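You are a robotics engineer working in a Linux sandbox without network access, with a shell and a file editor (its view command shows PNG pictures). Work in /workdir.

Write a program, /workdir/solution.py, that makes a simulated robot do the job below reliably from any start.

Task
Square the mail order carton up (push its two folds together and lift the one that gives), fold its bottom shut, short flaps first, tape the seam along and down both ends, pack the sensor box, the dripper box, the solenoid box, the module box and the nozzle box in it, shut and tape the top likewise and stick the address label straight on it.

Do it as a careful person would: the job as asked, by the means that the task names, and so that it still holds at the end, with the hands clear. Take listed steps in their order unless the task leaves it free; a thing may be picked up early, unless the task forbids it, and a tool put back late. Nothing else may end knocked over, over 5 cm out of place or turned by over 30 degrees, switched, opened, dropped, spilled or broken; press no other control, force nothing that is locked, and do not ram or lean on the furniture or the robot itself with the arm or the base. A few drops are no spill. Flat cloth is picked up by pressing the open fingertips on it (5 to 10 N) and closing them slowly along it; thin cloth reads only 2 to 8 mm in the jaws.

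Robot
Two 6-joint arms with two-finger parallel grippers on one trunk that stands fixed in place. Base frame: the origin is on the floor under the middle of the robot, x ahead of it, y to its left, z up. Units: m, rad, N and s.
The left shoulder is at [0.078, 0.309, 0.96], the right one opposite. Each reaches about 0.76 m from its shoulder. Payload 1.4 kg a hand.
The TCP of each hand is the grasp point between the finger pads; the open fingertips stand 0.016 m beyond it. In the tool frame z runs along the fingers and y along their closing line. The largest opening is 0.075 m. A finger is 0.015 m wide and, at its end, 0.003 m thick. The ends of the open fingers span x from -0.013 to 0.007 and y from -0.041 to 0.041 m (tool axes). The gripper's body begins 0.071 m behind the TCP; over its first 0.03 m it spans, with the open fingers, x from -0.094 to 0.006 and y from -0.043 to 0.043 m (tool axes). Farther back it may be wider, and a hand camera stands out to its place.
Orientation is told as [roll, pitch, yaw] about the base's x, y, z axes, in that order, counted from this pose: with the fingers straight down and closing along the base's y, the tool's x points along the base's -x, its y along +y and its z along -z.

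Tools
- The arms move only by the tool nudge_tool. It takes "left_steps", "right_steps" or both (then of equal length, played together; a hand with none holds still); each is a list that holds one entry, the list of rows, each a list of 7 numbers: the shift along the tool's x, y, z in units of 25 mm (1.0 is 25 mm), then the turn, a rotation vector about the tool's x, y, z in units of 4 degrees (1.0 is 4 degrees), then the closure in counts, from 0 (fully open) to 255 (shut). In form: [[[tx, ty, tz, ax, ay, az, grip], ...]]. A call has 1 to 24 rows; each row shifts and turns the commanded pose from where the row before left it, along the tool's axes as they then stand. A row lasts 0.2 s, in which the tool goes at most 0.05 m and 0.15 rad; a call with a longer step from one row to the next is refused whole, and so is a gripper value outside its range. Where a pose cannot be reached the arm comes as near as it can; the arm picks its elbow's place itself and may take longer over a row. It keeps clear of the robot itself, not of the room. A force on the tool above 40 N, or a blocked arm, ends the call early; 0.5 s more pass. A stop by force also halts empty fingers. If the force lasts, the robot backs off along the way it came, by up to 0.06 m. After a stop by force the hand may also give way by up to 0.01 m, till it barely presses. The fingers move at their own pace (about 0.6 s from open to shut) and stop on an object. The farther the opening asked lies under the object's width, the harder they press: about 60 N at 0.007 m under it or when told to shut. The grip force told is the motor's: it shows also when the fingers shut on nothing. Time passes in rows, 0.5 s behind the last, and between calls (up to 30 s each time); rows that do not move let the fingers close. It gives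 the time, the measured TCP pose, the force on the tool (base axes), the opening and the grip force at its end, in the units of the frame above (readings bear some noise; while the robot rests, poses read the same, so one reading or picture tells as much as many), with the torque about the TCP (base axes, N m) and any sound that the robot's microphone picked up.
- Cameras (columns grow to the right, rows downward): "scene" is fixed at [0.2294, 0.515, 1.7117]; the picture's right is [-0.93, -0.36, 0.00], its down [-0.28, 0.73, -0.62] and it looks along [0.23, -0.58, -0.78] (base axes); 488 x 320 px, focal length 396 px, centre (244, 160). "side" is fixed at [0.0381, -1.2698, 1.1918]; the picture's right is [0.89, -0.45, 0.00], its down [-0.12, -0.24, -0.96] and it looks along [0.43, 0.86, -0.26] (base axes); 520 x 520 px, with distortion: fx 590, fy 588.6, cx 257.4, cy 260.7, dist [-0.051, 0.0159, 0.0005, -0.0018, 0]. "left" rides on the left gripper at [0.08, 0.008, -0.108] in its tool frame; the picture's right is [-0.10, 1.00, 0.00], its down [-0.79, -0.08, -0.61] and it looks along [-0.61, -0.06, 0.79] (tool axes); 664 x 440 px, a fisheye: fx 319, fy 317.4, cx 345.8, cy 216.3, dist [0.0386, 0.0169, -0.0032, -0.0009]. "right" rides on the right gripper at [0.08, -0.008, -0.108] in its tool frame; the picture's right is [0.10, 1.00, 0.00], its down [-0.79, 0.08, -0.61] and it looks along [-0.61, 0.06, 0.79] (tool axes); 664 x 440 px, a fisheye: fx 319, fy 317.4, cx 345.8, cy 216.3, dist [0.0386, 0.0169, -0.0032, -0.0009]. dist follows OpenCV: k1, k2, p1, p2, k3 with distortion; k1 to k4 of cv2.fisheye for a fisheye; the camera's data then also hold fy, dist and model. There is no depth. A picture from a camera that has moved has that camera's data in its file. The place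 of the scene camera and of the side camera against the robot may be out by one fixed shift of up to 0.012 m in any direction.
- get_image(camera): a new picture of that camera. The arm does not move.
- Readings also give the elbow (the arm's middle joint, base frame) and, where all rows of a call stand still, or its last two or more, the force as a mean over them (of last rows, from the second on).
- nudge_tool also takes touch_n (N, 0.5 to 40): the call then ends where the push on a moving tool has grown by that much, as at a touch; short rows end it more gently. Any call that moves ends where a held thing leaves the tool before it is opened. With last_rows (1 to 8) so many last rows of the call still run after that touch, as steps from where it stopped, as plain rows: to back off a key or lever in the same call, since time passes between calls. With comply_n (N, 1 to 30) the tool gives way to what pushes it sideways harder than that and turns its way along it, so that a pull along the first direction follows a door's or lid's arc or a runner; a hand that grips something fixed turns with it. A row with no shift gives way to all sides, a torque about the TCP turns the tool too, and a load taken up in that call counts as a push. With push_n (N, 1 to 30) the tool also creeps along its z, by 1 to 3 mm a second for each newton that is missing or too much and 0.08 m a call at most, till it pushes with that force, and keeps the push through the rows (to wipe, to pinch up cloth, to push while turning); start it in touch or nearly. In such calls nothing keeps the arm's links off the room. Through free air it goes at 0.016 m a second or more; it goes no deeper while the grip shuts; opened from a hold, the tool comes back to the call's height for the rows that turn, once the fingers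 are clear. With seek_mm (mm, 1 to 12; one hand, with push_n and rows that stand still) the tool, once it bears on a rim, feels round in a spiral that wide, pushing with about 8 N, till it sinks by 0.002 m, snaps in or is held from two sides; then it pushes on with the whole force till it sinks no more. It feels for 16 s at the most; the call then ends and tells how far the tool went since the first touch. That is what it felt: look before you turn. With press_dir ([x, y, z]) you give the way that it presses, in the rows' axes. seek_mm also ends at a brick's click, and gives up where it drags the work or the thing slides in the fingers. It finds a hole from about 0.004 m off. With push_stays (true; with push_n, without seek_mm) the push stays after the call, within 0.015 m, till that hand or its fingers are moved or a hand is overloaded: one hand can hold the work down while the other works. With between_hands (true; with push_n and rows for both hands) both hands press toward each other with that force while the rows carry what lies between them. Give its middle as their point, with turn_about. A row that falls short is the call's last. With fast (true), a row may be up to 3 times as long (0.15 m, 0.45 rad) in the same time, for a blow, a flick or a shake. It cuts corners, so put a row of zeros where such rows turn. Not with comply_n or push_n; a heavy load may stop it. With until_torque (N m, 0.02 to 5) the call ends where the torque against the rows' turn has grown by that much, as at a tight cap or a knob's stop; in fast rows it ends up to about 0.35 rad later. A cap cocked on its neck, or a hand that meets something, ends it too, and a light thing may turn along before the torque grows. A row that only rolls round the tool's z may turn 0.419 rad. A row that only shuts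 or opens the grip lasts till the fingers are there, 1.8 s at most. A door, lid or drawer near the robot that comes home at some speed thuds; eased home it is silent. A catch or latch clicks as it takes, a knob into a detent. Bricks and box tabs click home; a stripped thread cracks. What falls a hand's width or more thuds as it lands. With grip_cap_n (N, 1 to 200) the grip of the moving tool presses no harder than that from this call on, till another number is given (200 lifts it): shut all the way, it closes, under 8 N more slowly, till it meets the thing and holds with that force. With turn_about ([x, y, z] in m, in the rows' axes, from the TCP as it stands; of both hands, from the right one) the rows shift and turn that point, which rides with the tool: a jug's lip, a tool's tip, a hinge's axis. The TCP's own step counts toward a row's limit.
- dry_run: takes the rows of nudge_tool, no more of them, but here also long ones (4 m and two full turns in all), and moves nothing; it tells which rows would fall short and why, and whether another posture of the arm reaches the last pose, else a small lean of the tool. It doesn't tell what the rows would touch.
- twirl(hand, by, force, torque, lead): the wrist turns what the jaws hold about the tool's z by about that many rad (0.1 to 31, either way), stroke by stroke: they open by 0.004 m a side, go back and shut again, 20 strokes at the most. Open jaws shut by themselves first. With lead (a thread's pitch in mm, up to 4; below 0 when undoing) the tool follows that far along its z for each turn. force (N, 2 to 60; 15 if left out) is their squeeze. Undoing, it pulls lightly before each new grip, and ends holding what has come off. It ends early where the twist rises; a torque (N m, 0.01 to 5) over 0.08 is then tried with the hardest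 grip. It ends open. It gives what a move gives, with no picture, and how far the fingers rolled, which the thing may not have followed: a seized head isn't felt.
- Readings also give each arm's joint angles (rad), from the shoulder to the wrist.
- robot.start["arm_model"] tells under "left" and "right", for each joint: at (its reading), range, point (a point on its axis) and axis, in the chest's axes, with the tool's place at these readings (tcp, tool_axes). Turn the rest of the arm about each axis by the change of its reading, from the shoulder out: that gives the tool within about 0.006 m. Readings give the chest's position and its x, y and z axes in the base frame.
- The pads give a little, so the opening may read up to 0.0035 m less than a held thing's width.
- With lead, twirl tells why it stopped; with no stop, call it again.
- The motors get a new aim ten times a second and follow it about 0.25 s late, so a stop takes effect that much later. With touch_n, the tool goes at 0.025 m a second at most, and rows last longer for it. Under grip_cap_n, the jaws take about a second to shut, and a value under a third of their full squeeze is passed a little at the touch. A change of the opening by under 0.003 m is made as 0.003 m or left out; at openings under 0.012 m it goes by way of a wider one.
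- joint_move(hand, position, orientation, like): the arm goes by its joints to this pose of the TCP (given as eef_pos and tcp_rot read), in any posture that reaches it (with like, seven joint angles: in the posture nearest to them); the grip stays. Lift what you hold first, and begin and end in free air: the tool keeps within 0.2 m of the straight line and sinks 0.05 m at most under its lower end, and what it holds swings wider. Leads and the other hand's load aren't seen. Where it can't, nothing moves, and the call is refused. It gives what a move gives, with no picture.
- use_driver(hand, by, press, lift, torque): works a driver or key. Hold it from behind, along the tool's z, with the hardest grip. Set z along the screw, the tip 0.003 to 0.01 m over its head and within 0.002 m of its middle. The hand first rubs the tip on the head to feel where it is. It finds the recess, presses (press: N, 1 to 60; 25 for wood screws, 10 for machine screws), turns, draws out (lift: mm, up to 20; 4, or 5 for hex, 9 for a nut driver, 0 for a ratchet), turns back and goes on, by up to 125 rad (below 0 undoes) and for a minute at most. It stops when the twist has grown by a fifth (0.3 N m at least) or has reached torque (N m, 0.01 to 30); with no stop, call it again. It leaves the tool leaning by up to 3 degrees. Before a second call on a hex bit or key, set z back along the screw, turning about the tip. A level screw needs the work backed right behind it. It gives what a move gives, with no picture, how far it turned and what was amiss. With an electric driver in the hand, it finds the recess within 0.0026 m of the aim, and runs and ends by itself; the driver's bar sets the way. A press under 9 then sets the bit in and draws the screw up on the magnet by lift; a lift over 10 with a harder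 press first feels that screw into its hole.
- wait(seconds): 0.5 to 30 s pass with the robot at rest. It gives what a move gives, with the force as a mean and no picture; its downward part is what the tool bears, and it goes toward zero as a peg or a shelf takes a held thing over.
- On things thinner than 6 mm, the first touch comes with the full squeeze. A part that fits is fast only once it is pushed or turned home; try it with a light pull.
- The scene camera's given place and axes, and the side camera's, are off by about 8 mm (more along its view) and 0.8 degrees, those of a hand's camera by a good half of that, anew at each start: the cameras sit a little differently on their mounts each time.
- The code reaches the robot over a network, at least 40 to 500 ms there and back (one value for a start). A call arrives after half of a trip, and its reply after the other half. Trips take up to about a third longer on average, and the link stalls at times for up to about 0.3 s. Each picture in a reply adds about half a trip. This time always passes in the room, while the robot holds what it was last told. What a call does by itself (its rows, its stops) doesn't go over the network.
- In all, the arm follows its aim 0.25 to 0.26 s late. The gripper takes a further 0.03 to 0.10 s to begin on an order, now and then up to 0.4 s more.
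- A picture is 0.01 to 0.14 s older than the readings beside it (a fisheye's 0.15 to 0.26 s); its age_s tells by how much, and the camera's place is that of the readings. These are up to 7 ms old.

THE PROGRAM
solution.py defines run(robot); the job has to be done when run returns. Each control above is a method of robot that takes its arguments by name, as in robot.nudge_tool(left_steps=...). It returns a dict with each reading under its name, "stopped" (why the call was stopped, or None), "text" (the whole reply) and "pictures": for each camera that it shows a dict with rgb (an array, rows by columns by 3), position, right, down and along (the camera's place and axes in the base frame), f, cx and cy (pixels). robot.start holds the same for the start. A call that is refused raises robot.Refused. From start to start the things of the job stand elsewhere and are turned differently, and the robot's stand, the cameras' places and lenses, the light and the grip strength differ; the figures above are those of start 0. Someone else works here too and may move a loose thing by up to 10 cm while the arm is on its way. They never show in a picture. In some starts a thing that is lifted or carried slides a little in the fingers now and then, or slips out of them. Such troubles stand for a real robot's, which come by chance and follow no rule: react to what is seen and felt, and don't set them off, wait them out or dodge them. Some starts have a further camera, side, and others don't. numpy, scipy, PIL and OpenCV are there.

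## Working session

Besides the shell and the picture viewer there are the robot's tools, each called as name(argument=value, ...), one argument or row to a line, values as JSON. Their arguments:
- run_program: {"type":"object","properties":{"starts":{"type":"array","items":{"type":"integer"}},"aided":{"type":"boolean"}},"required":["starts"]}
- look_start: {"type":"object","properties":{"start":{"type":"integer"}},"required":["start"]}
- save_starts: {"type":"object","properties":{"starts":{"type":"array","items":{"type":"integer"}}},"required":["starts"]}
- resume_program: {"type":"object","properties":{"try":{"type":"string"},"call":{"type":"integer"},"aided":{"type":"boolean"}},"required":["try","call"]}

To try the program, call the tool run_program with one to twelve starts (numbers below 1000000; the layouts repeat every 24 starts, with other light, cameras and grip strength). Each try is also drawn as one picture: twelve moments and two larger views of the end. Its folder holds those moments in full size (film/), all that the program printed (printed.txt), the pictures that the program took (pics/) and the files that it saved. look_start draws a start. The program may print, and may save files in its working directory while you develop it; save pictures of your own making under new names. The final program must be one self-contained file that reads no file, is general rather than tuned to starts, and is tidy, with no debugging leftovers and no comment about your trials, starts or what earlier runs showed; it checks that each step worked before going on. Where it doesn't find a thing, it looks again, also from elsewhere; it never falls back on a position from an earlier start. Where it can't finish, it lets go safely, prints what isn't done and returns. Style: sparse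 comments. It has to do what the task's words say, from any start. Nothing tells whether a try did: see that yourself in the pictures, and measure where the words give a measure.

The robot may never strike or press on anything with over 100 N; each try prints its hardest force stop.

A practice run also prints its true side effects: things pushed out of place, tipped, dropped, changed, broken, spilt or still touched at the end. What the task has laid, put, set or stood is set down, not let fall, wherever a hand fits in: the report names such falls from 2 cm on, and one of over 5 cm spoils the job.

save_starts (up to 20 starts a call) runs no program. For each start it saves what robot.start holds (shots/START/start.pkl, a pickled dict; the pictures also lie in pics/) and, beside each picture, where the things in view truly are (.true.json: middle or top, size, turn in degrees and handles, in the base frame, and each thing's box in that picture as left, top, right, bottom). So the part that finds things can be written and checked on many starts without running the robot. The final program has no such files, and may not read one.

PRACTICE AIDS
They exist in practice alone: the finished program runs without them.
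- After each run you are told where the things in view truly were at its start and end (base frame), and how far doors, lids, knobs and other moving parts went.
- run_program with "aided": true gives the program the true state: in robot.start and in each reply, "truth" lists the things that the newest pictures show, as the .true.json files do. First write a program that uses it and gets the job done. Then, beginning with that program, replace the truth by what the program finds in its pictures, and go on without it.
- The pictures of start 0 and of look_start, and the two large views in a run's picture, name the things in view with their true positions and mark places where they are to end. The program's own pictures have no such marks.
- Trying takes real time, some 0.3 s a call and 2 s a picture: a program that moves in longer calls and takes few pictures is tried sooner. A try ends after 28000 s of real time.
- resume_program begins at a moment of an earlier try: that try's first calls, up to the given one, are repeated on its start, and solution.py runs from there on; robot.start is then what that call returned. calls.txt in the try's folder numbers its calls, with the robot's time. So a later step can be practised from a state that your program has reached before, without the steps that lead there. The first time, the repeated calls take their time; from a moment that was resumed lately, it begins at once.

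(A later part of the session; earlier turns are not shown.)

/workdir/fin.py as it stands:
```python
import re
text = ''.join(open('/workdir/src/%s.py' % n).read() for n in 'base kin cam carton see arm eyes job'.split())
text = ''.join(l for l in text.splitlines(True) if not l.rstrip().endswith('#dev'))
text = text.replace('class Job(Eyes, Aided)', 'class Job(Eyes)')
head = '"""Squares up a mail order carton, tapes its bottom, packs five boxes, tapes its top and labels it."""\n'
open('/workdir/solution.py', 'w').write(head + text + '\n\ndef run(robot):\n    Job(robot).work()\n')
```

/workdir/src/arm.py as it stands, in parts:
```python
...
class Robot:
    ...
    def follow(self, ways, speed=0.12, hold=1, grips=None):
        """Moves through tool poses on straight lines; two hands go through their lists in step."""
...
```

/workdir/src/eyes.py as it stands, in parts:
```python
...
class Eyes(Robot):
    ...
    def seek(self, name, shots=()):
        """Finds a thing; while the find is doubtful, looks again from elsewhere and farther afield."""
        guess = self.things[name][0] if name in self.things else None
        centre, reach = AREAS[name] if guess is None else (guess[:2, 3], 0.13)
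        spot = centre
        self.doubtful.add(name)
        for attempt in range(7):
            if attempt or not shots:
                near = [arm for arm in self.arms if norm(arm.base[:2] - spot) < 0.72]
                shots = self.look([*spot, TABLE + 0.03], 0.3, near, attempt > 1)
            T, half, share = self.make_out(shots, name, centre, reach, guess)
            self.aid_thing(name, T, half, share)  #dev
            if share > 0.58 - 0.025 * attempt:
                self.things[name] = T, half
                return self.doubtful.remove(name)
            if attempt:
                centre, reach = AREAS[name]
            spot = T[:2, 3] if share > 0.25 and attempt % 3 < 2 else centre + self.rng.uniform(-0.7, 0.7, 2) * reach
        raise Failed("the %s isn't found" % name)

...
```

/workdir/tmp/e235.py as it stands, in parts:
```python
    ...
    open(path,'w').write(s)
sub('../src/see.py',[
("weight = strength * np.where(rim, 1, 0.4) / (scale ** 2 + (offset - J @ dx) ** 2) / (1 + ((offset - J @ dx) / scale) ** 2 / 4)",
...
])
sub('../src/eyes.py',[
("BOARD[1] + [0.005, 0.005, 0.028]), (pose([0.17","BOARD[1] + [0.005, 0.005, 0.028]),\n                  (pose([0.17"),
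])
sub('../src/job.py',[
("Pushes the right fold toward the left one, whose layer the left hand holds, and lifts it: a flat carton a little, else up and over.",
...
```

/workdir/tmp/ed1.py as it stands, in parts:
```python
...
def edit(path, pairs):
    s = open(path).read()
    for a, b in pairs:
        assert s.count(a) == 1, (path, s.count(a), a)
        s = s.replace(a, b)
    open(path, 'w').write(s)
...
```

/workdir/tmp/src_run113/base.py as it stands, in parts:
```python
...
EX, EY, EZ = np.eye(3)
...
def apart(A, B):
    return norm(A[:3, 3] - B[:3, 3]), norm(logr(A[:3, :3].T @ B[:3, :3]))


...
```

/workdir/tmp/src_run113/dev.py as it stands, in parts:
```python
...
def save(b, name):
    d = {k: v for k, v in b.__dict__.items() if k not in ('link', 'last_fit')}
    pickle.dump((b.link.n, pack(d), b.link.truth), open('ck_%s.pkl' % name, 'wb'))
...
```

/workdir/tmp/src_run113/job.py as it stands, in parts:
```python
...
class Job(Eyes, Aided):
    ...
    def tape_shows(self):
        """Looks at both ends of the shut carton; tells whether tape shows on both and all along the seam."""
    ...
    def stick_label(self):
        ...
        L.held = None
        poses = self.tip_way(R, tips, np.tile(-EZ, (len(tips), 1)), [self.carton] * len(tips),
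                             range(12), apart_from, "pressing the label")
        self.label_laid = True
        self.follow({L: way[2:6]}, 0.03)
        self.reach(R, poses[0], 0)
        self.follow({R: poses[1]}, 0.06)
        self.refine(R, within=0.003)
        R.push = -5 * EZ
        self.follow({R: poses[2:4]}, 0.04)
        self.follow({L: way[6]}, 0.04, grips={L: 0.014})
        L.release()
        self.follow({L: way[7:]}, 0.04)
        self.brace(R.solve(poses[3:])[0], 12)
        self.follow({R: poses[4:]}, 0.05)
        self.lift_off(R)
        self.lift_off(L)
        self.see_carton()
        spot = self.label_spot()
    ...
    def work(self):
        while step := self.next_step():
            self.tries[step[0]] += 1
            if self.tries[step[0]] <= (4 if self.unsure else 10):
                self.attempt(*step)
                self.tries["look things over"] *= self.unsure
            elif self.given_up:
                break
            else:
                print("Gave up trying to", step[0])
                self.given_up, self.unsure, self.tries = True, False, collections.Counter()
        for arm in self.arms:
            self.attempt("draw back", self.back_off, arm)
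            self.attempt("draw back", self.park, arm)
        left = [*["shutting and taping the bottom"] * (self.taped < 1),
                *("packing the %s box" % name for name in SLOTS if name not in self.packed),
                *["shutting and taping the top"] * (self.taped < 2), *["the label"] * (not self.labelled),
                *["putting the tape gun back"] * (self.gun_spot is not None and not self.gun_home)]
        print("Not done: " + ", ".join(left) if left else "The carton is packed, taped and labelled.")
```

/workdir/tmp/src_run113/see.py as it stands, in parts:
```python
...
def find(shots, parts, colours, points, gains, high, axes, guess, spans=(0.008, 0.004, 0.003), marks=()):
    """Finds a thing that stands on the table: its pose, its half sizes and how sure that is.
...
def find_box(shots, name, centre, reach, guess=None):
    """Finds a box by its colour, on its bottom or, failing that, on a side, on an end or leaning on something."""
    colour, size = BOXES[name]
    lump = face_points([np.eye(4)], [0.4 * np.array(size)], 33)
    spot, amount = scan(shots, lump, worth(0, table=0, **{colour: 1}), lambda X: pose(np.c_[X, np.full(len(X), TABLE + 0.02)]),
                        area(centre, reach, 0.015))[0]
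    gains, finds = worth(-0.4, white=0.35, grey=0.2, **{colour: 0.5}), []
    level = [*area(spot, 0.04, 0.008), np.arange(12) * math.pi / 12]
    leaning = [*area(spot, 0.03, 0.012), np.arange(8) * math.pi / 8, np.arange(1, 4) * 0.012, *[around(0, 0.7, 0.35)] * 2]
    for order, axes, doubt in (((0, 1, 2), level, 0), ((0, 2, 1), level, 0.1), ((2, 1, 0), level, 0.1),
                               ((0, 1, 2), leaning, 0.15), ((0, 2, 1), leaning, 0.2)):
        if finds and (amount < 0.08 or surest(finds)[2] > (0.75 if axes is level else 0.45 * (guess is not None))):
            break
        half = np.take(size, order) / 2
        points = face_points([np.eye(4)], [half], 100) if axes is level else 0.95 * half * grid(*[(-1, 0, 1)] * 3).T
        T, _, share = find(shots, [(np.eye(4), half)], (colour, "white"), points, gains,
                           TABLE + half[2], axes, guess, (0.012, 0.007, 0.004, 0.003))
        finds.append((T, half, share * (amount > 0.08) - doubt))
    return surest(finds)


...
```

```bash
cd /workdir; cat > tmp/e1.py <<'E'
from ed1 import *
edit('../src/see.py',[
('''        T, _, share = find(shots, [(np.eye(4), half)], (colour, "white"), points, gains,
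''','''        colours = (colour, "white") if order[2] == 2 else (colour, "white", "grey")
        T, _, share = find(shots, [(np.eye(4), half)], colours, points, gains,
''')])
edit('../src/eyes.py',[
('''        spot = centre
        self.doubtful.add(name)
''','''        spot, finds = centre, []
        self.doubtful.add(name)
'''),
('''            if share > 0.58 - 0.025 * attempt:
''','''            finds += [T] * int(share > 0.42)
            if share > 0.58 - 0.025 * attempt or sum(apart(T, found)[0] < 0.008 for found in finds) > 2:
''')])
E
(cd tmp; python3 e1.py); ./mk.sh exp24.py
cat runs/113_start190/printed.txt; echo; cat runs/113_start195/printed.txt; grep -v "nudge_tool$\|get_image$\|joint_move$" runs/113_start190/calls.txt | head
```

```text
Couldn't slide the flat carton into reach: a move was stopped
Couldn't pack the solenoid box: the solenoid isn't where it was
Couldn't tape the top: the tape doesn't show all along the seam and down both ends
Couldn't tape the top: the tape doesn't show all along the seam and down both ends
Couldn't stick the label on: a move was stopped
The carton is packed, taped and labelled.

Couldn't stick the label on: a move was stopped
The carton is packed, taped and labelled.
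206 369.3 s wait
237 426.9 s wait
293 538.7 s wait
310 572.1 s wait
333 613.9 s wait
365 684.0 s wait
384 729.4 s wait
403 768.1 s wait
675 1314.2 s wait
692 1353.1 s wait
```

View /workdir/runs/113_start190/film.png

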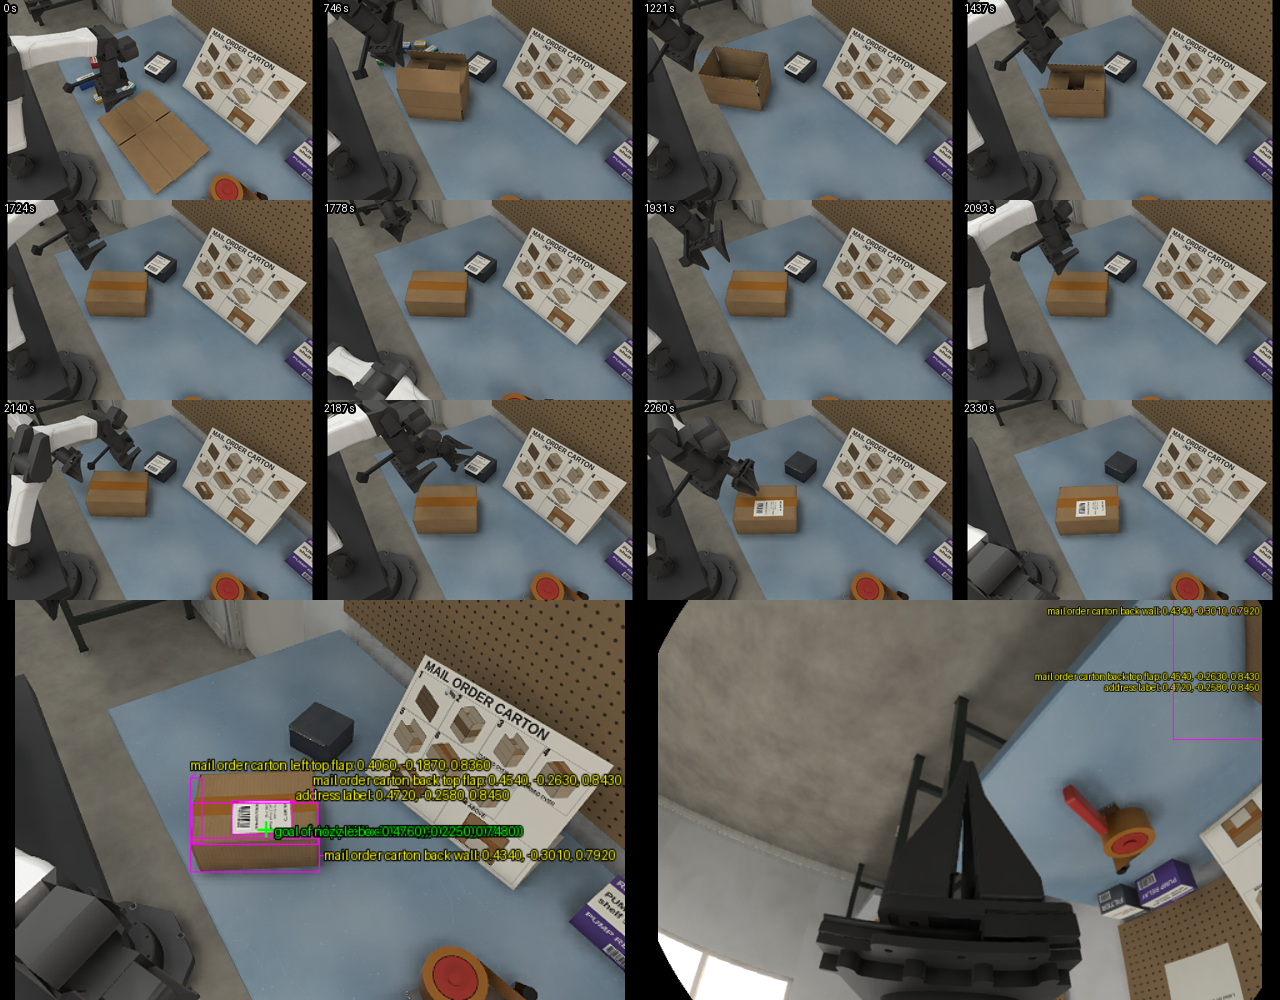

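```bash
cd /workdir; sed -n '/def start_tape/,/def box_grasps/p' src/job.py; sed -n '/^def tape_contrast/,/^$/p' src/see.py; awk '$3=="s" && $2>1540 && $2<2200 && $4=="get_image"{printf "%s@%d ",$1,$2}' runs/113_start190/calls.txt; echo;  ls runs/113_start190/pics | grep png | sort -n | awk -F_ '$1>780' | grep -v scene | tr '\n' ' ' | sed 's/.png//g'
```

```text
    def start_tape(self, S):
        """Lays the tape up the near end and over the edge, while the left hand holds the flaps down."""
        R, r, end = self.right, ROLLER_R, LONG / 2 + CARD
        self.reach(R, self.rolling(S, -end - r - 0.035, -0.05, -10), hold=2)
        self.check_gun()
        R.point, self.drift = apply(inv(self.grasp), ROLLER), 0.0
        self.follow({R: self.rolling(S, -end - r - 0.03, -0.05, -10)}, 0.06)
        partner = R.solve(np.array([self.rolling(S, a, r, -10) for a in (-end, -0.08, -0.035)]))[0]
        along, lean, twist, flip = grid((0.02, 0.035, 0.05), np.arange(-30, 61, 10) * D2R, np.arange(-20, 21, 10) * D2R, (1, -1))
        A = rz(twist) @ frame(ry(lean) @ -EZ, y=flip[:, None] * EY)
        self.press_top(S @ tip_pose(np.outer(along, EX), A), 0.075, partner,
                       np.abs(twist) + 0.5 * np.abs(lean - 0.3) + 5 * along, check=True)
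        self.refine(R, within=0.003)
        self.heard.clear()
        self.roll(S, -end - r, -0.05, -10)
        self.roll(S, -end - r, -0.05, -10, (7, 0))
        wall, high = self.roll(S, -end - r, -0.026, -10, (7, 0))
        if "rip" not in self.heard:
            self.roll(S, -end - r - 0.04, -0.026, -10)
            self.lift_off(self.left)
            raise Failed("the tape doesn't take")
        self.heard.clear()
        up = -0.026 + 0.6 * max(-0.015 - high, 0)
        self.roll(S, wall, up, -10, (6.5, 0))
        self.roll(S, wall, up + 0.004, -10)
        self.roll(S, wall, r, -10)
        along = wall + r + 0.009
        while (short := wall + r + 0.007 - self.roll(S, along, r, -10)[0]) > 0 and along < wall + 0.04:
            along += min(short + 0.003, 0.008)
        for along, force in ((along, 4.5), (along + 0.008, 7), (along + 0.02, 8), (-0.04, 8)):
            if self.roll(S, along, r, -10, (0, -force))[1] < -0.003:
                raise Failed("the tape gun has slipped off the top")

    def end_tape(self, S):
        """Lays the tape on along the seam and down the far end, and cuts it; tells whether it has stayed whole till then."""
        L, R, r, end = self.left, self.right, ROLLER_R, LONG / 2 + CARD
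        self.lift_off(L)
        self.park(L)
        for along, tilt in ((0, -20), (0.042, -34), (0.08, -48)):
            at, top = self.roll(S, along, r, tilt, (1, -8))
        partner = R.solve(np.array([self.rolling(S, *p) for p in ((0.09, r, -48), (end + r, -0.05, -48), (end + r, -0.04, -15))]))[0]
        self.brace(partner)
        while at < end - 0.012 and along < end + 0.02:
            along += min(end - 0.007 - at, 0.016)
            at = self.roll(S, along, r, -48, (1, -7))[0]
        up = top - r
        while (above := self.roll(S, end + r + 0.001, up, -48)[1] - top + r + 0.018) > 0.003 and up > -0.04:
            up -= min(above, 0.009)
        self.roll(S, end + r, up - 0.002, -48, (-7, 0))
        whole = "snap" not in self.heard
        self.heard.clear()
        for up in np.arange(up - 0.01, -0.06, -0.008):
            if self.roll(S, end + r, up, -48, (-7, -1))[1] < -0.044 or "snap" in self.heard:
                break
        tilt = -48
        while "snap" not in self.heard and tilt < -8:
            tilt += 8
            self.roll(S, end + max(r, 0.025 * math.sin((tilt + 64) * D2R)), -0.046, tilt, (-5, 0))
        for along, up in ((0.03, -0.045), (0.04, 0), (0.02, 0.05)):
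            self.roll(S, end + r + along, up, tilt)
        R.push, R.point = None, TIP * EZ
        self.lift_off(L)
        return whole

    def can_tape(self):
        r, end = ROLLER_R, LONG / 2 + CARD
        steps = (-end - r - 0.03, -0.05, -10), (-end, 0.03, -10), (0.08, r, -48), (end + r, -0.05, -48), (end + r, -0.045, -15)
        return (self.stands_at(TAPING, 3)
                and self.right.solve(np.array([self.rolling(self.seam_frame(), *step) for step in steps]))[1].min() > 0.05)

    def tape_shows(self):
        """Looks at both ends of the shut carton; tells whether tape shows on both and all along the seam."""
        S, end = self.seam_frame(), LONG / 2 + CARD
        shots = self.look(S[:3, 3], 0.32)
        self.tag = 'tape ends'  #dev
        for arm in self.arms:
            target = apply(S, [arm.side * end, 0, -0.02])
            self.view_along(arm, target, -arm.side * S[:3, 0], (0.18, 0.24, 0.3), (20, 30, 40, 50, 60), "looking at the tape")
        shots += self.shoot(*self.arms, "scene")
        patches = [((side * end,), -down - np.arange(3) * 0.003, side * EX) for side in (-1, 1) for down in (0.009, 0.018, 0.027)]
        patches += [(around(along, 0.006, 0.003), (0,), EZ) for along in np.linspace(-0.108, 0.108, 10)]
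        contrasts = [max(tape_contrast(shot, S, *patch) for shot in shots) for patch in patches]
        print('tape contrasts', np.round(contrasts, 2))  #dev
        return min(contrasts[:6]) > 0.055 and min(contrasts[6:]) > 0.15

    def tape(self):
        self.park(self.left)
        self.take_gun(self.things["gun"][0], TAPING_GRASP)
        self.see_carton()
        S = self.seam_frame()
        self.start_tape(S)
        self.aid_note('mid tape')  #dev
        whole = self.end_tape(S)
        self.strips += 1
        self.park(self.left)
        self.put_gun(self.gun_spot)
        self.carton = self.carton.but(taped=self.taped + 1)
        try:
            self.see_carton()
            self.tag = 'tape top'  #dev
            if not (self.tape_shows() and whole) and self.strips < 3:
                raise Failed("the tape doesn't show all along the seam and down both ends")
        except Failed:
            self.carton = self.carton.but(taped=self.taped - 1)
            raise
        self.strips, self.long_flaps_shut = 0, False

    def box_grasps(self, name):
def tape_contrast(shot, S, along, up, normal):
    """How much the seam's band differs from the card beside it on a patch of the shut carton; 0 where that isn't in view."""
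    x, z, y = grid(along, up, (-0.042, -0.035, -0.01, 0, 0.01, 0.035, 0.042))
    points, band = apply(S, np.c_[x, y, z]), np.abs(y) < 0.02
    uv = shot.project(points)
    seen = ~among("dark", "hidden")[shot.kinds(uv)] & (unit(shot.T[:3, 3] - points) @ S[:3, :3] @ normal > 0.15)
    if min((seen & band).sum(), (seen & ~band).sum()) < 6:
        return 0.0
    tone = shot.sample(shot.tone, uv)[0]
    return norm(np.median(tone[seen & band], 0) - np.median(tone[seen & ~band], 0))
775@1541 776@1542 777@1542 787@1564 788@1565 789@1565 794@1578 795@1579 802@1592 803@1593 807@1606 811@1613 812@1614 857@1710 858@1711 862@1723 863@1723 864@1723 867@1728 868@1728 869@1729 872@1739 873@1739 874@1740 877@1747 878@1747 879@1747 880@1748 884@1763 885@1763 892@1777 893@1777 897@1791 903@1801 904@1801 949@1897 950@1898 954@1909 955@1910 956@1910 959@1914 960@1914 961@1915 964@1923 965@1923 966@1923 969@1930 970@1930 971@1930 972@1931 976@1946 977@1946 983@1958 984@1959 988@1972 991@1978 992@1979 1037@2075 1038@2076 1042@2087 1043@2088 1044@2088 1047@2092 1048@2092 1049@2093 1052@2102 1053@2102 1054@2103 1056@2108 1057@2108 1069@2128 1070@2129 1074@2139 1075@2140 1079@2152 1080@2152 1081@2152 1092@2172 1093@2172 1094@2173 1100@2186 1101@2186 1102@2187 
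786_right 787_left 791_right 804_right 805_left 810_left 811_right 822_left 823_right 829_right 837_left 842_left 846_left 893_right 898_right 899_left 903_right 904_left 908_left 909_right 913_left 914_right 920_right 928_left 933_left 939_left 986_right 991_right 992_left 996_left 997_right 1001_left 1002_right 1006_left 1007_right 1013_right 1020_left 1025_left 1028_left 1074_right 1079_right 1080_left 1084_right 1085_left 1089_left 1090_right 1093_right 1106_right 1111_right 1116_left 1117_right 1129_left 1130_right 1137_left 1139_left 1150_left 1154_left 1173_left 1174_right 1181_left 1206_left 1207_right 1211_right 1212_left 
```

```bash
cd /workdir; python3 - <<'E'
from PIL import Image
d='runs/113_start190/pics/'
fs=['908_left','913_left','914_right','1084_right','1089_left','1090_right','1006_left','1007_right','1093_right']
im=Image.new('RGB',(1494,990))
for i,f in enumerate(fs): im.paste(Image.open(d+f+'.png').resize((498,330)),(i%3*498,i//3*330))
im.save('tmp/o.png')
E
```

```text
(no output)
```

View /workdir/tmp/o.png

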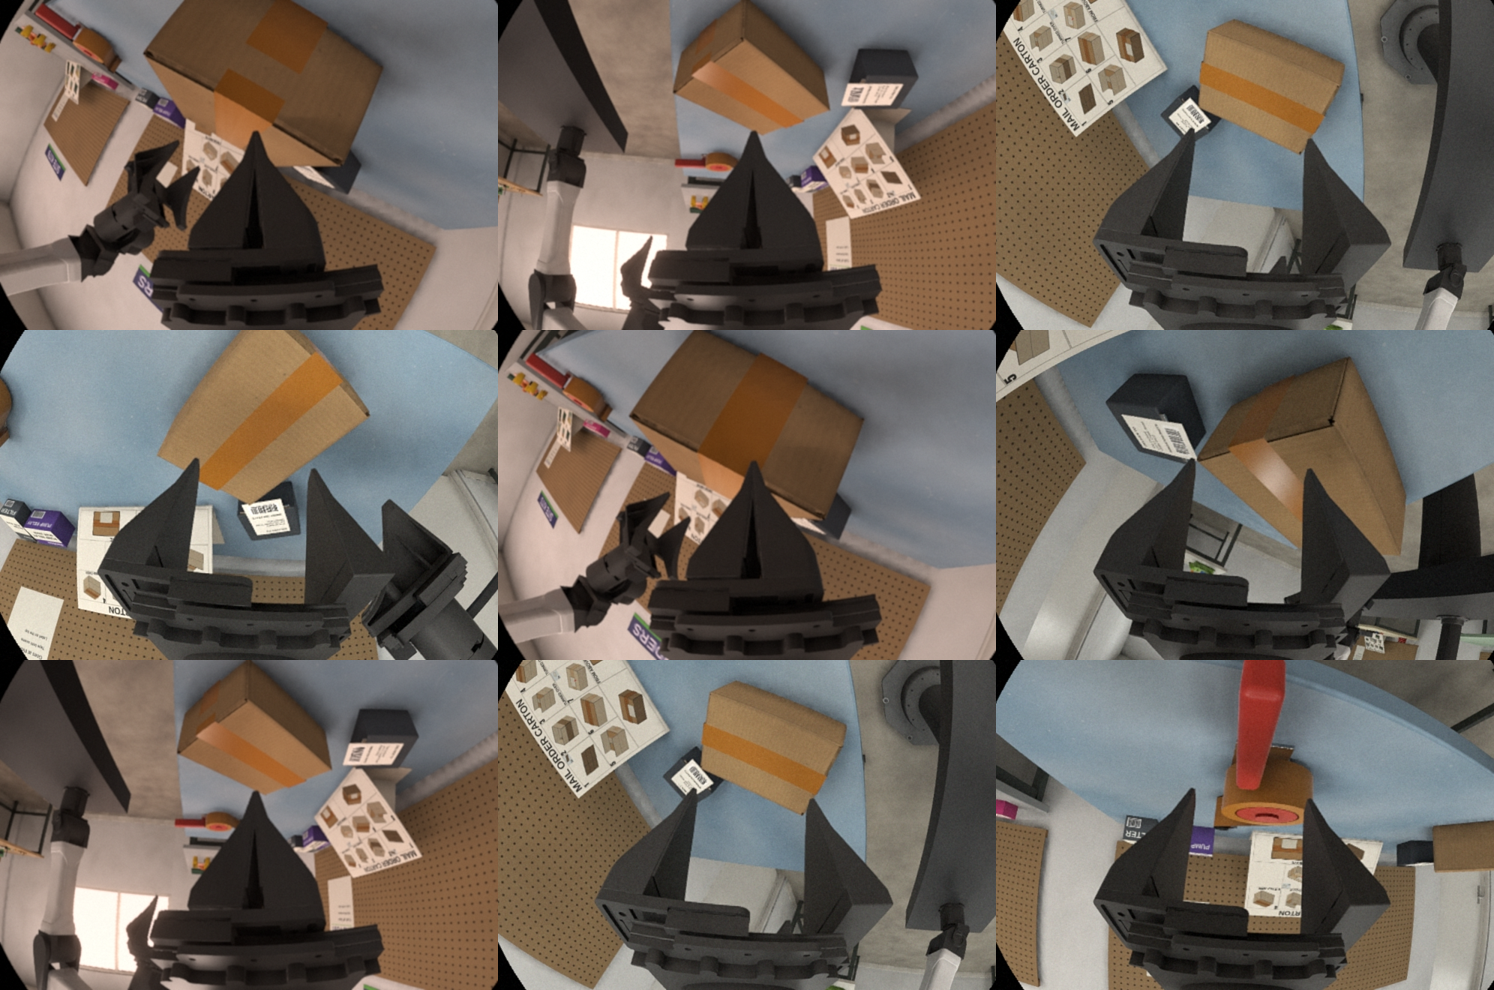

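```bash
cd /workdir; ls -d runs/110*; grep -n -A14 "== stick the label" runs/110_start140/log.txt | cut -c1-260 | head -50; sed -n '/def label_spot/,/def label_pick/p;/def tip_way/,/^$/p' src/job.py;  sed -n '/    def follow/,/    def jaws/p' src/arm.py
```

```text
runs/110_start140
163:[976 1872s] == stick the label on
164-  [980] confirm 0.93 up1 0.466 -0.131 yaw -32 sh 90 fl [90 90 90 90] [90 90 90 90]
165-      [990] TEXT stops so far: 1, the hardest at 40 N
166-      [990] TEXT stopped in row 4 (right hand): the force on the tool passed its limit at 40 N (the readings are from after the stop); the commanded pose is now the measured one
167-stopped: stopped in row 4 (right hand): the force on the tool passed its limit at 40 N (the readings are from after the stop); the commanded pose is now the measured one [] [('right', array([ 0.26,  0.66, -0.17, -0.52,  0.17,  1.25]), array([ 0.3, -1.4,  0
168-Couldn't stick the label on: a move was stopped
169-[992 1900s] == look things over
170-  [1000] see 0.94 up1 0.464 -0.133 yaw -31 sh 90 fl [90 90 90 90] [90 90 90 90]
171:[1001 1914s] == stick the label on
172-  [1005] confirm 0.93 up1 0.462 -0.132 yaw -32 sh 90 fl [90 90 90 90] [90 90 90 90]
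173-hold 1.0 0.036 [-0.571  0.883 -0.208 -1.543  0.431 -0.522]
174-  [1031] see 0.78 up1 0.473 -0.142 yaw -29 sh 90 fl [90 90 90 90] [90 90 90 90]
175-label on carton [0.88 0.89 0.89]
176-[1036 1987s] == draw back
177-[1036 1987s] == draw back
178-[1037 1993s] == draw back
179-[1037 1993s] == draw back
180-The carton is packed, taped and labelled.
181-END t 1996 cpu 32 taped 2 packed 5 gun 1 label 1
    def tip_way(self, arm, tips, normals, states, touched, partner, what, broadside=np.zeros(3)):
        """Poses of the shut fingertips that push along the normals at these points, as the carton goes through states."""
        heading, lean, roll = grid(np.arange(-75, 76, 15), np.arange(0, 81, 10), np.arange(-105, 106, 15)) * D2R
        A = aimed(arm.heading(tips[0]) + heading, lean, roll)
        table, *rest = self.fixed()
        cost = 1 - normals @ A[:, :, 2].T + np.abs(broadside @ A[:, :, 0].T)
        return self.thread(arm, tip_pose(np.array(tips)[:, None], A), [rest + s.boxes(without=touched) for s in states],
                           [[table] + [s.boxes()[k] for k in touched] for s in states], 0, partner, cost, what)

    def label_spot(self):
        """Where the label's middle goes: on the right half of the top, its long side along the seam."""
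        return self.foot_frame() @ pose([0, -0.04, 2 * HIGH_LONG + 1.5 * CARD])

    def label_way(self, spot, grasp):
        """Tool poses that touch the label's far edge down, lay it flat from there and draw away."""
        steps = ((0.076, 0.1, 25), (0.076, 0.07, 25), (0.077, 0.056, 25), (0.089, 0.038, 25), (0.096, 0.02, 25), (0.098, 0.009, 27),
                 (0.098, 0.014, 27), (0.135, 0.022, 27), (0.14, 0.08, 27))
        return np.stack([spot @ tip_pose([LABEL[0] - back, 0, up], ry(pitch * D2R) @ grasp) for back, up, pitch in steps], -3)

    def label_pick(self, place):
    def follow(self, ways, speed=0.12, hold=1, grips=None):
        """Moves through tool poses on straight lines; two hands go through their lists in step."""
        ways = {arm: [arm.goal, *np.reshape(w, (-1, 4, 4))] for arm, w in ways.items()}
        poses = {arm: [] for arm in ways}
        for i in range(1, max(len(w) for w in ways.values())):
            legs = {arm: (w[min(i, len(w)) - 1], w[min(i, len(w) - 1)]) for arm, w in ways.items()}
            n = max(1, *(math.ceil(max(d, a / 4) / speed / 0.2 - 0.1) for d, a in (apart(*g) for g in legs.values())))
            for arm, (A, B) in legs.items():
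                poses[arm] += [between(A, B, (k + 1) / n) for k in range(n)]
        paths = {}
        for arm, w in poses.items():
            paths[arm], margin = arm.solve(np.array(w))
            if margin.min() < -0.2:
                raise Failed("a pose is out of the %s arm's reach" % arm.hand)
            if margin.min() < 0: print('   reach', arm.hand, margin.min().round(2), paths[arm][margin.argmin()])  #dev
        for arm, w in ways.items():
            arm.goal = w[-1]
        return self.play(paths, hold, grips)

    def creep(self, ways, speed, pushes=None):
        """Goes through tool poses one by one, and makes up at each for what the fingertips were off by at the last."""
        offs = {arm: np.zeros(3) for arm in ways}
        for k, poses in enumerate(zip(*ways.values())):
            for arm in pushes or ():
                arm.push = pushes[arm][k]
            self.follow({arm: pose(offs[arm]) @ T for arm, T in zip(ways, poses)}, speed, hold=2)
            print('      creep', *[((arm.tip - apply(T, arm.point)) * 1e3).round().astype(int) for arm, T in zip(ways, poses)])  #dev
            for arm, T in zip(ways, poses):
                offs[arm] = np.clip(offs[arm] + 0.6 * (apply(T, arm.point) - arm.tip), -0.015, 0.015)

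    def settle(self, *arms, hold=2):
        """Takes up what is left between the tools and their goals."""
        return self.play({arm: [arm.solve(arm.goal)[0]] for arm in arms}, hold)

    def realign(self, arm):
        """Clears what the motors' aim has strayed by."""
        print('   astray', self.link.n, arm.hand, np.round(apart(fk(arm.hand, arm.wanted), fk(arm.hand, arm.q)), 3), arm.wanted - arm.q, arm.force)  #dev
        goal = arm.goal
        self.sync(arm)
        arm.goal = goal

    def refine(self, *arms, within=0.0015):
        """Brings tools that touch nothing close to their goals."""
        for _ in range(3):
            arms = [arm for arm in arms if arm.miss > within]
            if not arms:
                break
            for arm in arms:
                if arm.astray:
                    self.realign(arm)
                else:
                    arm.learn(0.8)
            self.settle(*arms, hold=1)

    def jaws(self, gaps, **options):
```

```bash
cd /workdir; grep -l "Couldn't slide the flat" runs/1[01][0-9]_*/log.txt; for r in 112_start175 104_start136 104_start134; do grep -A7 "== slide the flat" runs/$r/log.txt | cut -c1-420 | head -9; done; sed -n '/def flat_plan/,/def square/p' src/job.py | head -90; sed -n '/    def play/,/    def follow/p' src/arm.py
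```

```text
runs/101_start89/log.txt
runs/104_start136/log.txt
runs/112_start175/log.txt
[122 208s] == slide the flat carton into reach
      tool left [ 0.05 -1.    0.    0.13 -0.98  0.15] [ 0.  0. -1.]
      tool right [ 0.04  0.98 -0.17  0.02  0.99 -0.15] [-0.   -0.17 -0.98]
  [127] confirm 0.81 lies 0.424 -0.195 yaw 16 sh 2 fl [0 0 0 0] [0 0 0 0]
      creep [ 2 -2  5] [-4  1 -2]
      creep [-3  0  0] [1 2 0]
      creep [-2  4  0] [ 3 -2  0]
      creep [-4  7  1] [0 3 1]
[153 311s] == slide the flat carton into reach
      tool left [ 0.09 -0.99 -0.1   0.16 -0.98  0.12] [-0.15  0.09 -0.98]
      tool right [-0.09  0.98 -0.17 -0.1   0.98 -0.16] [-0.   -0.17 -0.98]
  [158] confirm 0.89 lies 0.474 -0.127 yaw 0 sh 2 fl [0 0 0 0] [0 0 0 0]
      creep [ 2 -1  1] [ 0 -2  1]
      creep [0 1 0] [7 1 4]
      creep [1 3 1] [-2 -4  0]
      creep [-2  8 -1] [5 4 0]
[178 297s] == slide the flat carton into reach
      tool left [-0.05 -0.98  0.18  0.26 -0.96 -0.01] [-0.48 -0.13 -0.87]
      tool right [ 0.14  0.95 -0.28 -0.19  0.92 -0.34] [-0.24 -0.24 -0.94]
  [183] confirm 0.91 lies 0.531 -0.279 yaw 0 sh 2 fl [0 0 0 0] [0 0 0 0]
      creep [0 3 0] [-3 -2  0]
      creep [1 3 0] [1 0 0]
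      creep [ 1  3 -1] [-1 -3  1]
      creep [-2  5  1] [ 1 -1  1]
    def flat_plan(self):
        """Where the flat carton has to go so that both hands can work on it, or None if it lies well."""
        c, base = self.carton, self.left.base
        x, far, yaw = grid(np.arange(0.49, 0.6, 0.01), (0.712, 0.722), np.arange(-24, -8, 3) * D2R)
        now = *c.T[:2, 3], math.atan2(c.T[1, 0], c.T[0, 0])
        x, y, yaw = np.c_[now, [x, base[1] - np.sqrt(far ** 2 - (x - base[0]) ** 2), yaw]]
        far, places = np.hypot(x - base[0], y - base[1]), pose(np.c_[x, y, 0 * x + c.T[2, 3]], rz(yaw))
        rim = grid(np.array([-1, 0, 1]) * (HIGH_LONG + FLAP), np.linspace(-LONG / 2 - WIDE, LONG / 2, 7), (0.02,)).T
        leaning = [[along, LONG / 2 + z, z] for along in (0, 0.07, HIGH_LONG + FLAP) for z in (0.04, 0.08)]
        rim = np.vstack([rim, leaning, [[-0.03, -0.355, 0.03], [-0.03, -0.385, 0.05], [-0.07, -0.395, 0.05]]])
        room = box_distance(rim @ np.swapaxes(places[:, :3, :3], 1, 2) + places[:, None, :3, 3], self.fixed(("table", *SLOTS))).min(-1)
        off = np.abs(np.c_[x, far, yaw] - [0.555, 0.712, -15 * D2R])
        cost = off @ [0.6, 2, 0.2] + np.maximum(off - [0.07, 0.017, 0.17], 0) @ [20, 20, 3] + 10 * np.maximum(0.035 - room, 0)
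        cost += 10 * np.maximum(self.edge + 0.16 - x, 0)
        cost[0] -= 0.13 if c.shear == FLAT else 0.3
        k = cost.argmin()
        print('   plan', np.round(now, 3), far[0].round(3), room[0].round(3), '->', x[k].round(3), y[k].round(3), (yaw[k] / D2R).round(), 'room', room[k].round(3))  #dev
        return places[k] if k else None

    def place_flat(self, place):
        """Slides the flat carton to a place, between fingertips at its two folds."""
        c = self.carton
        distance, turn = apart(c.T, place)
        count = 2 + int((distance + 0.2 * turn) / 0.04)
        states = [c.but(T=between(c.T, place, t)) for t in np.r_[[0] * 4, np.linspace(0, 1, count), 1]]
        frames = np.array([s.T for s in states])
        back, up = np.r_[0.035, 0.028, 0.016, 0.005, [0] * count, 0.02], np.r_[0.04, 0.008, [0.0035] * (count + 2), 0.03]
        folds = {self.left: (LONG / 2, 0), self.right: (-LONG / 2 - WIDE * math.cos(c.shear), max(WIDE * math.sin(c.shear) - 0.01, 0))}
        beside = lambda x: apply(c.T, [[x, y + 0.04 * arm.side, 0.02] for arm, (y, _) in folds.items()])
        along = max((0, -0.04, 0.04, -0.08, -0.11), key=lambda x: min(box_distance(beside(x), self.fixed(("table",))).min(), 0.05))
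        ways, pushes, partner = {}, {}, None
        for arm, (y, z) in folds.items():
            tips = [apply(F, [along, y + arm.side * (CARD / 2 + b), z + u - CARD / 2]) for F, b, u in zip(frames, back, up)]
            inward = -arm.side * frames[:, :3, 1]
            ways[arm] = self.tip_way(arm, tips, unit(-0.2 * inward - EZ), states, range(12),
                                     partner, "sliding the flat carton", 0.5 * inward)
            print('      tool', arm.hand, (inward[[3, -2], None] @ ways[arm][[3, -2], :3, :3]).round(2).ravel(), ways[arm][3, 2, :3].round(2))  #dev
            pushes[arm], partner = np.r_[0, 0, 1.5, [3] * (count - 1)][:, None] * inward[2:-1], arm.solve(ways[arm])[0]
        self.reach_both({arm: way[0] for arm, way in ways.items()}, 0)
        self.confirm(*ways)
        self.follow({arm: way[1] for arm, way in ways.items()}, 0.06)
        self.refine(*ways, within=0.003)
        self.creep({arm: way[2:-1] for arm, way in ways.items()}, 0.05, pushes)
        self.carton, self.left.push, self.right.push = states[-1], None, None
        self.follow({arm: way[-1] for arm, way in ways.items()}, 0.06)
        self.see_carton()

    def pin_way(self, c):
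        """The shut left fingertips' way onto the lower layer: between the layers if there is room, else onto its ledge."""
        if c.shear == FLAT:
            level = 6 + (0, 2, -2)[self.flat_tries % 3]
            steps = [(-40, 40), (-22, 9), *((x, level) for x in (-15, -8, -2, 4)), (9, 3)]
            tilt, swing, lean, roll = grid((0,), range(10, 35, 3), (40, 45, 50), (90,)) * D2R
        else:
            depth = min(100 * math.sin(c.shear), 30)
            steps = [(-35, 40), (-20, 14), (0, 10), (depth, 8), (depth, 3)]
            tilt, swing, lean, roll = grid(range(35, 66, 5), (0,), range(10, 61, 5), range(-10, 31, 10)) * D2R
        tips = apply(c.T, [(x / 1000 - HIGH_LONG - FLAP, -0.02, z / 1000 - CARD / 2) for x, z in steps])
        options = pose(tips, (c.T[:3, :3] @ ry(-tilt) @ aimed(swing - math.pi / 2, lean, roll))[:, None]) @ pose(-self.left.point)
        opened = [box for a in (40, 90, 125) for box in c.but(shear=a * D2R).boxes(without=(0, 4, 8, 9, 10, 11))] * int(c.shear > FLAT)
        k = self.choose(self.left, options, self.fixed(("table",)), self.fixed()[:1] + opened, 0,
                        False, 0.3 * np.abs(lean - 0.6) + 6 * swing, "holding the lower layer")
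        print('pin', (np.array([tilt[k], swing[k], lean[k], roll[k]]) / D2R).round(), self.left.solve(options[k, -1]))  #dev
        return options[k]

    def pin_layer(self, way):
        """Comes in over the lower layer's rim and bears down on it."""
        L = self.left
        trace = lambda tag: print('     ', tag, (apply(inv(self.carton.T) @ L.T, L.point) * 1e3 + [137, 20, 1.75]).round(1), L.force)  #dev
        self.creep({L: way}, 0.03)
        trace('in')  #dev
        if L.tip[2] > TABLE + 0.009:
            raise Failed("the left fingertips have missed the lower layer")
        for force in (3, 7, 13):
            L.push = force * ((0.15 if self.carton.shear == FLAT else 0.33) * self.carton.T[:3, 0] - EZ)
            self.settle(L, hold=1)
        trace(16)  #dev

    def fold_way(self, c, angles, gap, partner):
        """Poses of the right hand that come up to the right fold, then have a fingertip under it at these angles."""
        table, *rest = self.fixed()
        tilt, lean, roll = grid(range(30, 61, 5), range(10, 51, 5), range(-15, 31, 15)) * D2R
        along, under, taper = (-0.105, 0.009, 0) if gap else (-0.04, 0.03, 0.25)
        slope = np.maximum(angles, (math.pi / 2 + taper - tilt)[:, None])
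        tips = [along, -LONG / 2, 0] - WIDE * rx(-angles)[..., 1] + under * rx(-slope)[..., 1]
        tips = np.concatenate([tips[:, :1] + [[0, -0.025, 0.04], [0, -0.02, 0.004]], tips], 1)
        tips[..., 2] = np.maximum(tips[..., 2], 0 if gap else 0.004)
        options = c.T @ pose(tips, (rx(tilt) @ aimed(0, lean, roll))[:, None]) @ pose(-self.right.point)
        cost = 2 * np.abs(tilt - 0.7 - taper / 2) + np.abs(roll)
        k = self.choose(self.right, options, rest, [table], gap, partner, cost, "lifting the fold")
    def play(self, paths, hold=1, grips=None):
        """Plays joint paths of equal length, one entry a row."""
        aims = {arm: np.vstack([arm.q_cmd, arm.commands(qs)]) for arm, qs in paths.items()}
        count = len(next(iter(aims.values())))
        parts = np.ones(count - 1)
        for arm, qs in aims.items():
            T = fk(arm.hand, qs)
            D = inv(T[:-1]) @ T[1:]
            parts = np.maximum(parts, np.ceil(np.maximum(norm(D[:, :3, 3]) / 0.044, norm(logr(D[:, :3, :3])) / 0.13)))
        at = np.r_[np.concatenate([i + np.arange(n) / n for i, n in enumerate(parts)]), [count - 1] * (hold + 1)]
        rows = {}
        for arm, qs in aims.items():
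            aims[arm] = np.array([np.interp(at, np.arange(count), joint) for joint in qs.T]).T
            T = fk(arm.hand, aims[arm])
            D = inv(T[:-1]) @ T[1:]
            rows[arm] = np.c_[D[:, :3, 3] / 0.025, logr(D[:, :3, :3]) / (4 * D2R), np.full(len(D), arm.grip)]
            if grips and arm in grips:
                rows[arm][-hold - 2:, 6] = arm.grip = closure(grips[arm])
        for k in range(0, len(at) - 1, 24):
            reply = self.read(self.link.nudge_tool(**{a.hand + "_steps": [rows[a][k:k + 24].tolist()] for a in rows}))
            for arm in rows:
                arm.q_cmd = aims[arm][k + 1:k + 25][-1]
            if reply["stopped"] or "short" in reply["text"]:
                print("stopped:", reply["stopped"], [l[:200] for l in reply["text"].split("\n") if "short" in l], [(a.hand, a.q.round(2), a.force) for a in rows])  #dev
                for arm in self.arms:
                    self.sync(arm)
                raise Failed("a move was stopped")

    def follow(self, ways, speed=0.12, hold=1, grips=None):
```

```bash
cd /workdir; grep -n "self.strips" src/job.py | head -2 | cut -c1-200; grep -n "def upgrade" -A8 src/dev.py | cut -c1-200; cat > tmp/e1.py <<'E'
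from ed1 import *
edit('../src/job.py',[
('''        R.push = -5 * EZ
        self.follow({R: poses[2:4]}, 0.04)
''','''        self.follow({R: poses[2]}, 0.015)
        R.push = -5 * EZ
        self.follow({R: poses[3]}, 0.03)
'''),
('''            if not (self.tape_shows() and whole) and self.strips < 3:
''','''            shows = self.tape_shows()
            if not (shows and whole) and self.strips < 4 - shows:
'''),
('''        self.strips, self.long_flaps_shut = 0, False

    def box_grasps''','''        self.strips, self.long_flaps_shut, self.sealed[self.taped - 1] = 0, False, shows

    def box_grasps'''),
('''        left = [*["shutting and taping the bottom"] * (self.taped < 1),''','''        left = [*["shutting and taping the bottom"] * (not self.sealed[0]),'''),
('''*["shutting and taping the top"] * (self.taped < 2)''','''*["shutting and taping the top"] * (not self.sealed[1])'''),
])
E
(cd tmp; python3 e1.py); sed -n '/^class Job/,/def /p;' src/job.py | head; sed -n '/^class Job/,+16p' src/job.py | tail -13
```

```text
62:        self.flat_tries, self.strips, self.drift = 0, 0, 0.0
751:        self.strips += 1
47:def upgrade(b):
48-    taped = b.__dict__.pop('taped', None); fresh = Job(type('L', (), {'start': pickle.load(open('/workdir/shots/0/start.pkl', 'rb'))}))
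49-    if taped is not None and b.carton: b.carton = Carton(b.carton.T, b.carton.shear, b.carton.flaps, taped)
50-    for k, v in vars(fresh).items(): b.__dict__.setdefault(k, v)
51-    for a, f in zip(b.arms, fresh.arms):
52-        for k, v in vars(f).items(): a.__dict__.setdefault(k, v)
53-def load(robot, run, start, name):
54-    n, d, truth = pickle.load(open('/workdir/runs/%03d_start%d/ck_%s.pkl' % (run, start, name), 'rb'))
55-    b = Job.__new__(Job); b.__dict__.update(unpack(pickle.loads(d), {}))
class Job(Eyes, Aided):
    def __init__(self, link):
        self.cleared = self.gun_home = self.label_laid = self.labelled = False
        self.long_flaps_shut = self.given_up = False
        self.flat_tries, self.strips, self.drift = 0, 0, 0.0
        self.slots, self.jams, self.tries = dict(SLOTS), collections.Counter(), collections.Counter()

    @property
    def taped(self):
        return self.carton.taped if self.carton else 0

    def flat_plan(self):
        """Where the flat carton has to go so that both hands can work on it, or None if it lies well."""
        c, base = self.carton, self.left.base
        x, far, yaw = grid(np.arange(0.49, 0.6, 0.01), (0.712, 0.722), np.arange(-24, -8, 3) * D2R)
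```

```bash
cd /workdir; cat > tmp/e1.py <<'E'
from ed1 import *
edit('../src/job.py',[('self.flat_tries, self.strips, self.drift = 0, 0, 0.0','self.flat_tries, self.strips, self.sealed, self.drift = 0, 0, [False, False], 0.0'),
('self.strips < 4 - shows:','self.strips < (3 if shows else 4):')])
E
(cd tmp; python3 e1.py); ./mk.sh exp24.py; cat fk.sh; timeout 570 ./fk.sh 2>&1 | cut -c1-150 | tail -50
```

```text
(python3 tmp/fake.py $(seq 0 11) > tmp/a.txt 2>&1 & python3 tmp/fake.py $(seq 12 23) > tmp/b.txt 2>&1; wait); cat tmp/a.txt tmp/b.txt | tr '\n' ' ' | sed 's/ \([0-9]*\)    END/\n\1 END/g' > tmp/c.txt; grep -c "label 1 *$" tmp/c.txt; grep -v "label 1 *$" tmp/c.txt | cut -c1-400 | head -5
24
```

```bash
cd /workdir; python3 fin.py; python3 tmp/lint.py | head -5; wc -l solution.py; python3 -c "import solution"
```

```text
unused top ['run']
unused methods []
unread attrs set()
2651 lines; longest 138 over 150: 0 over 130: 30
   # ---------------------------------------------------------------- kinematics
2650 solution.py
```

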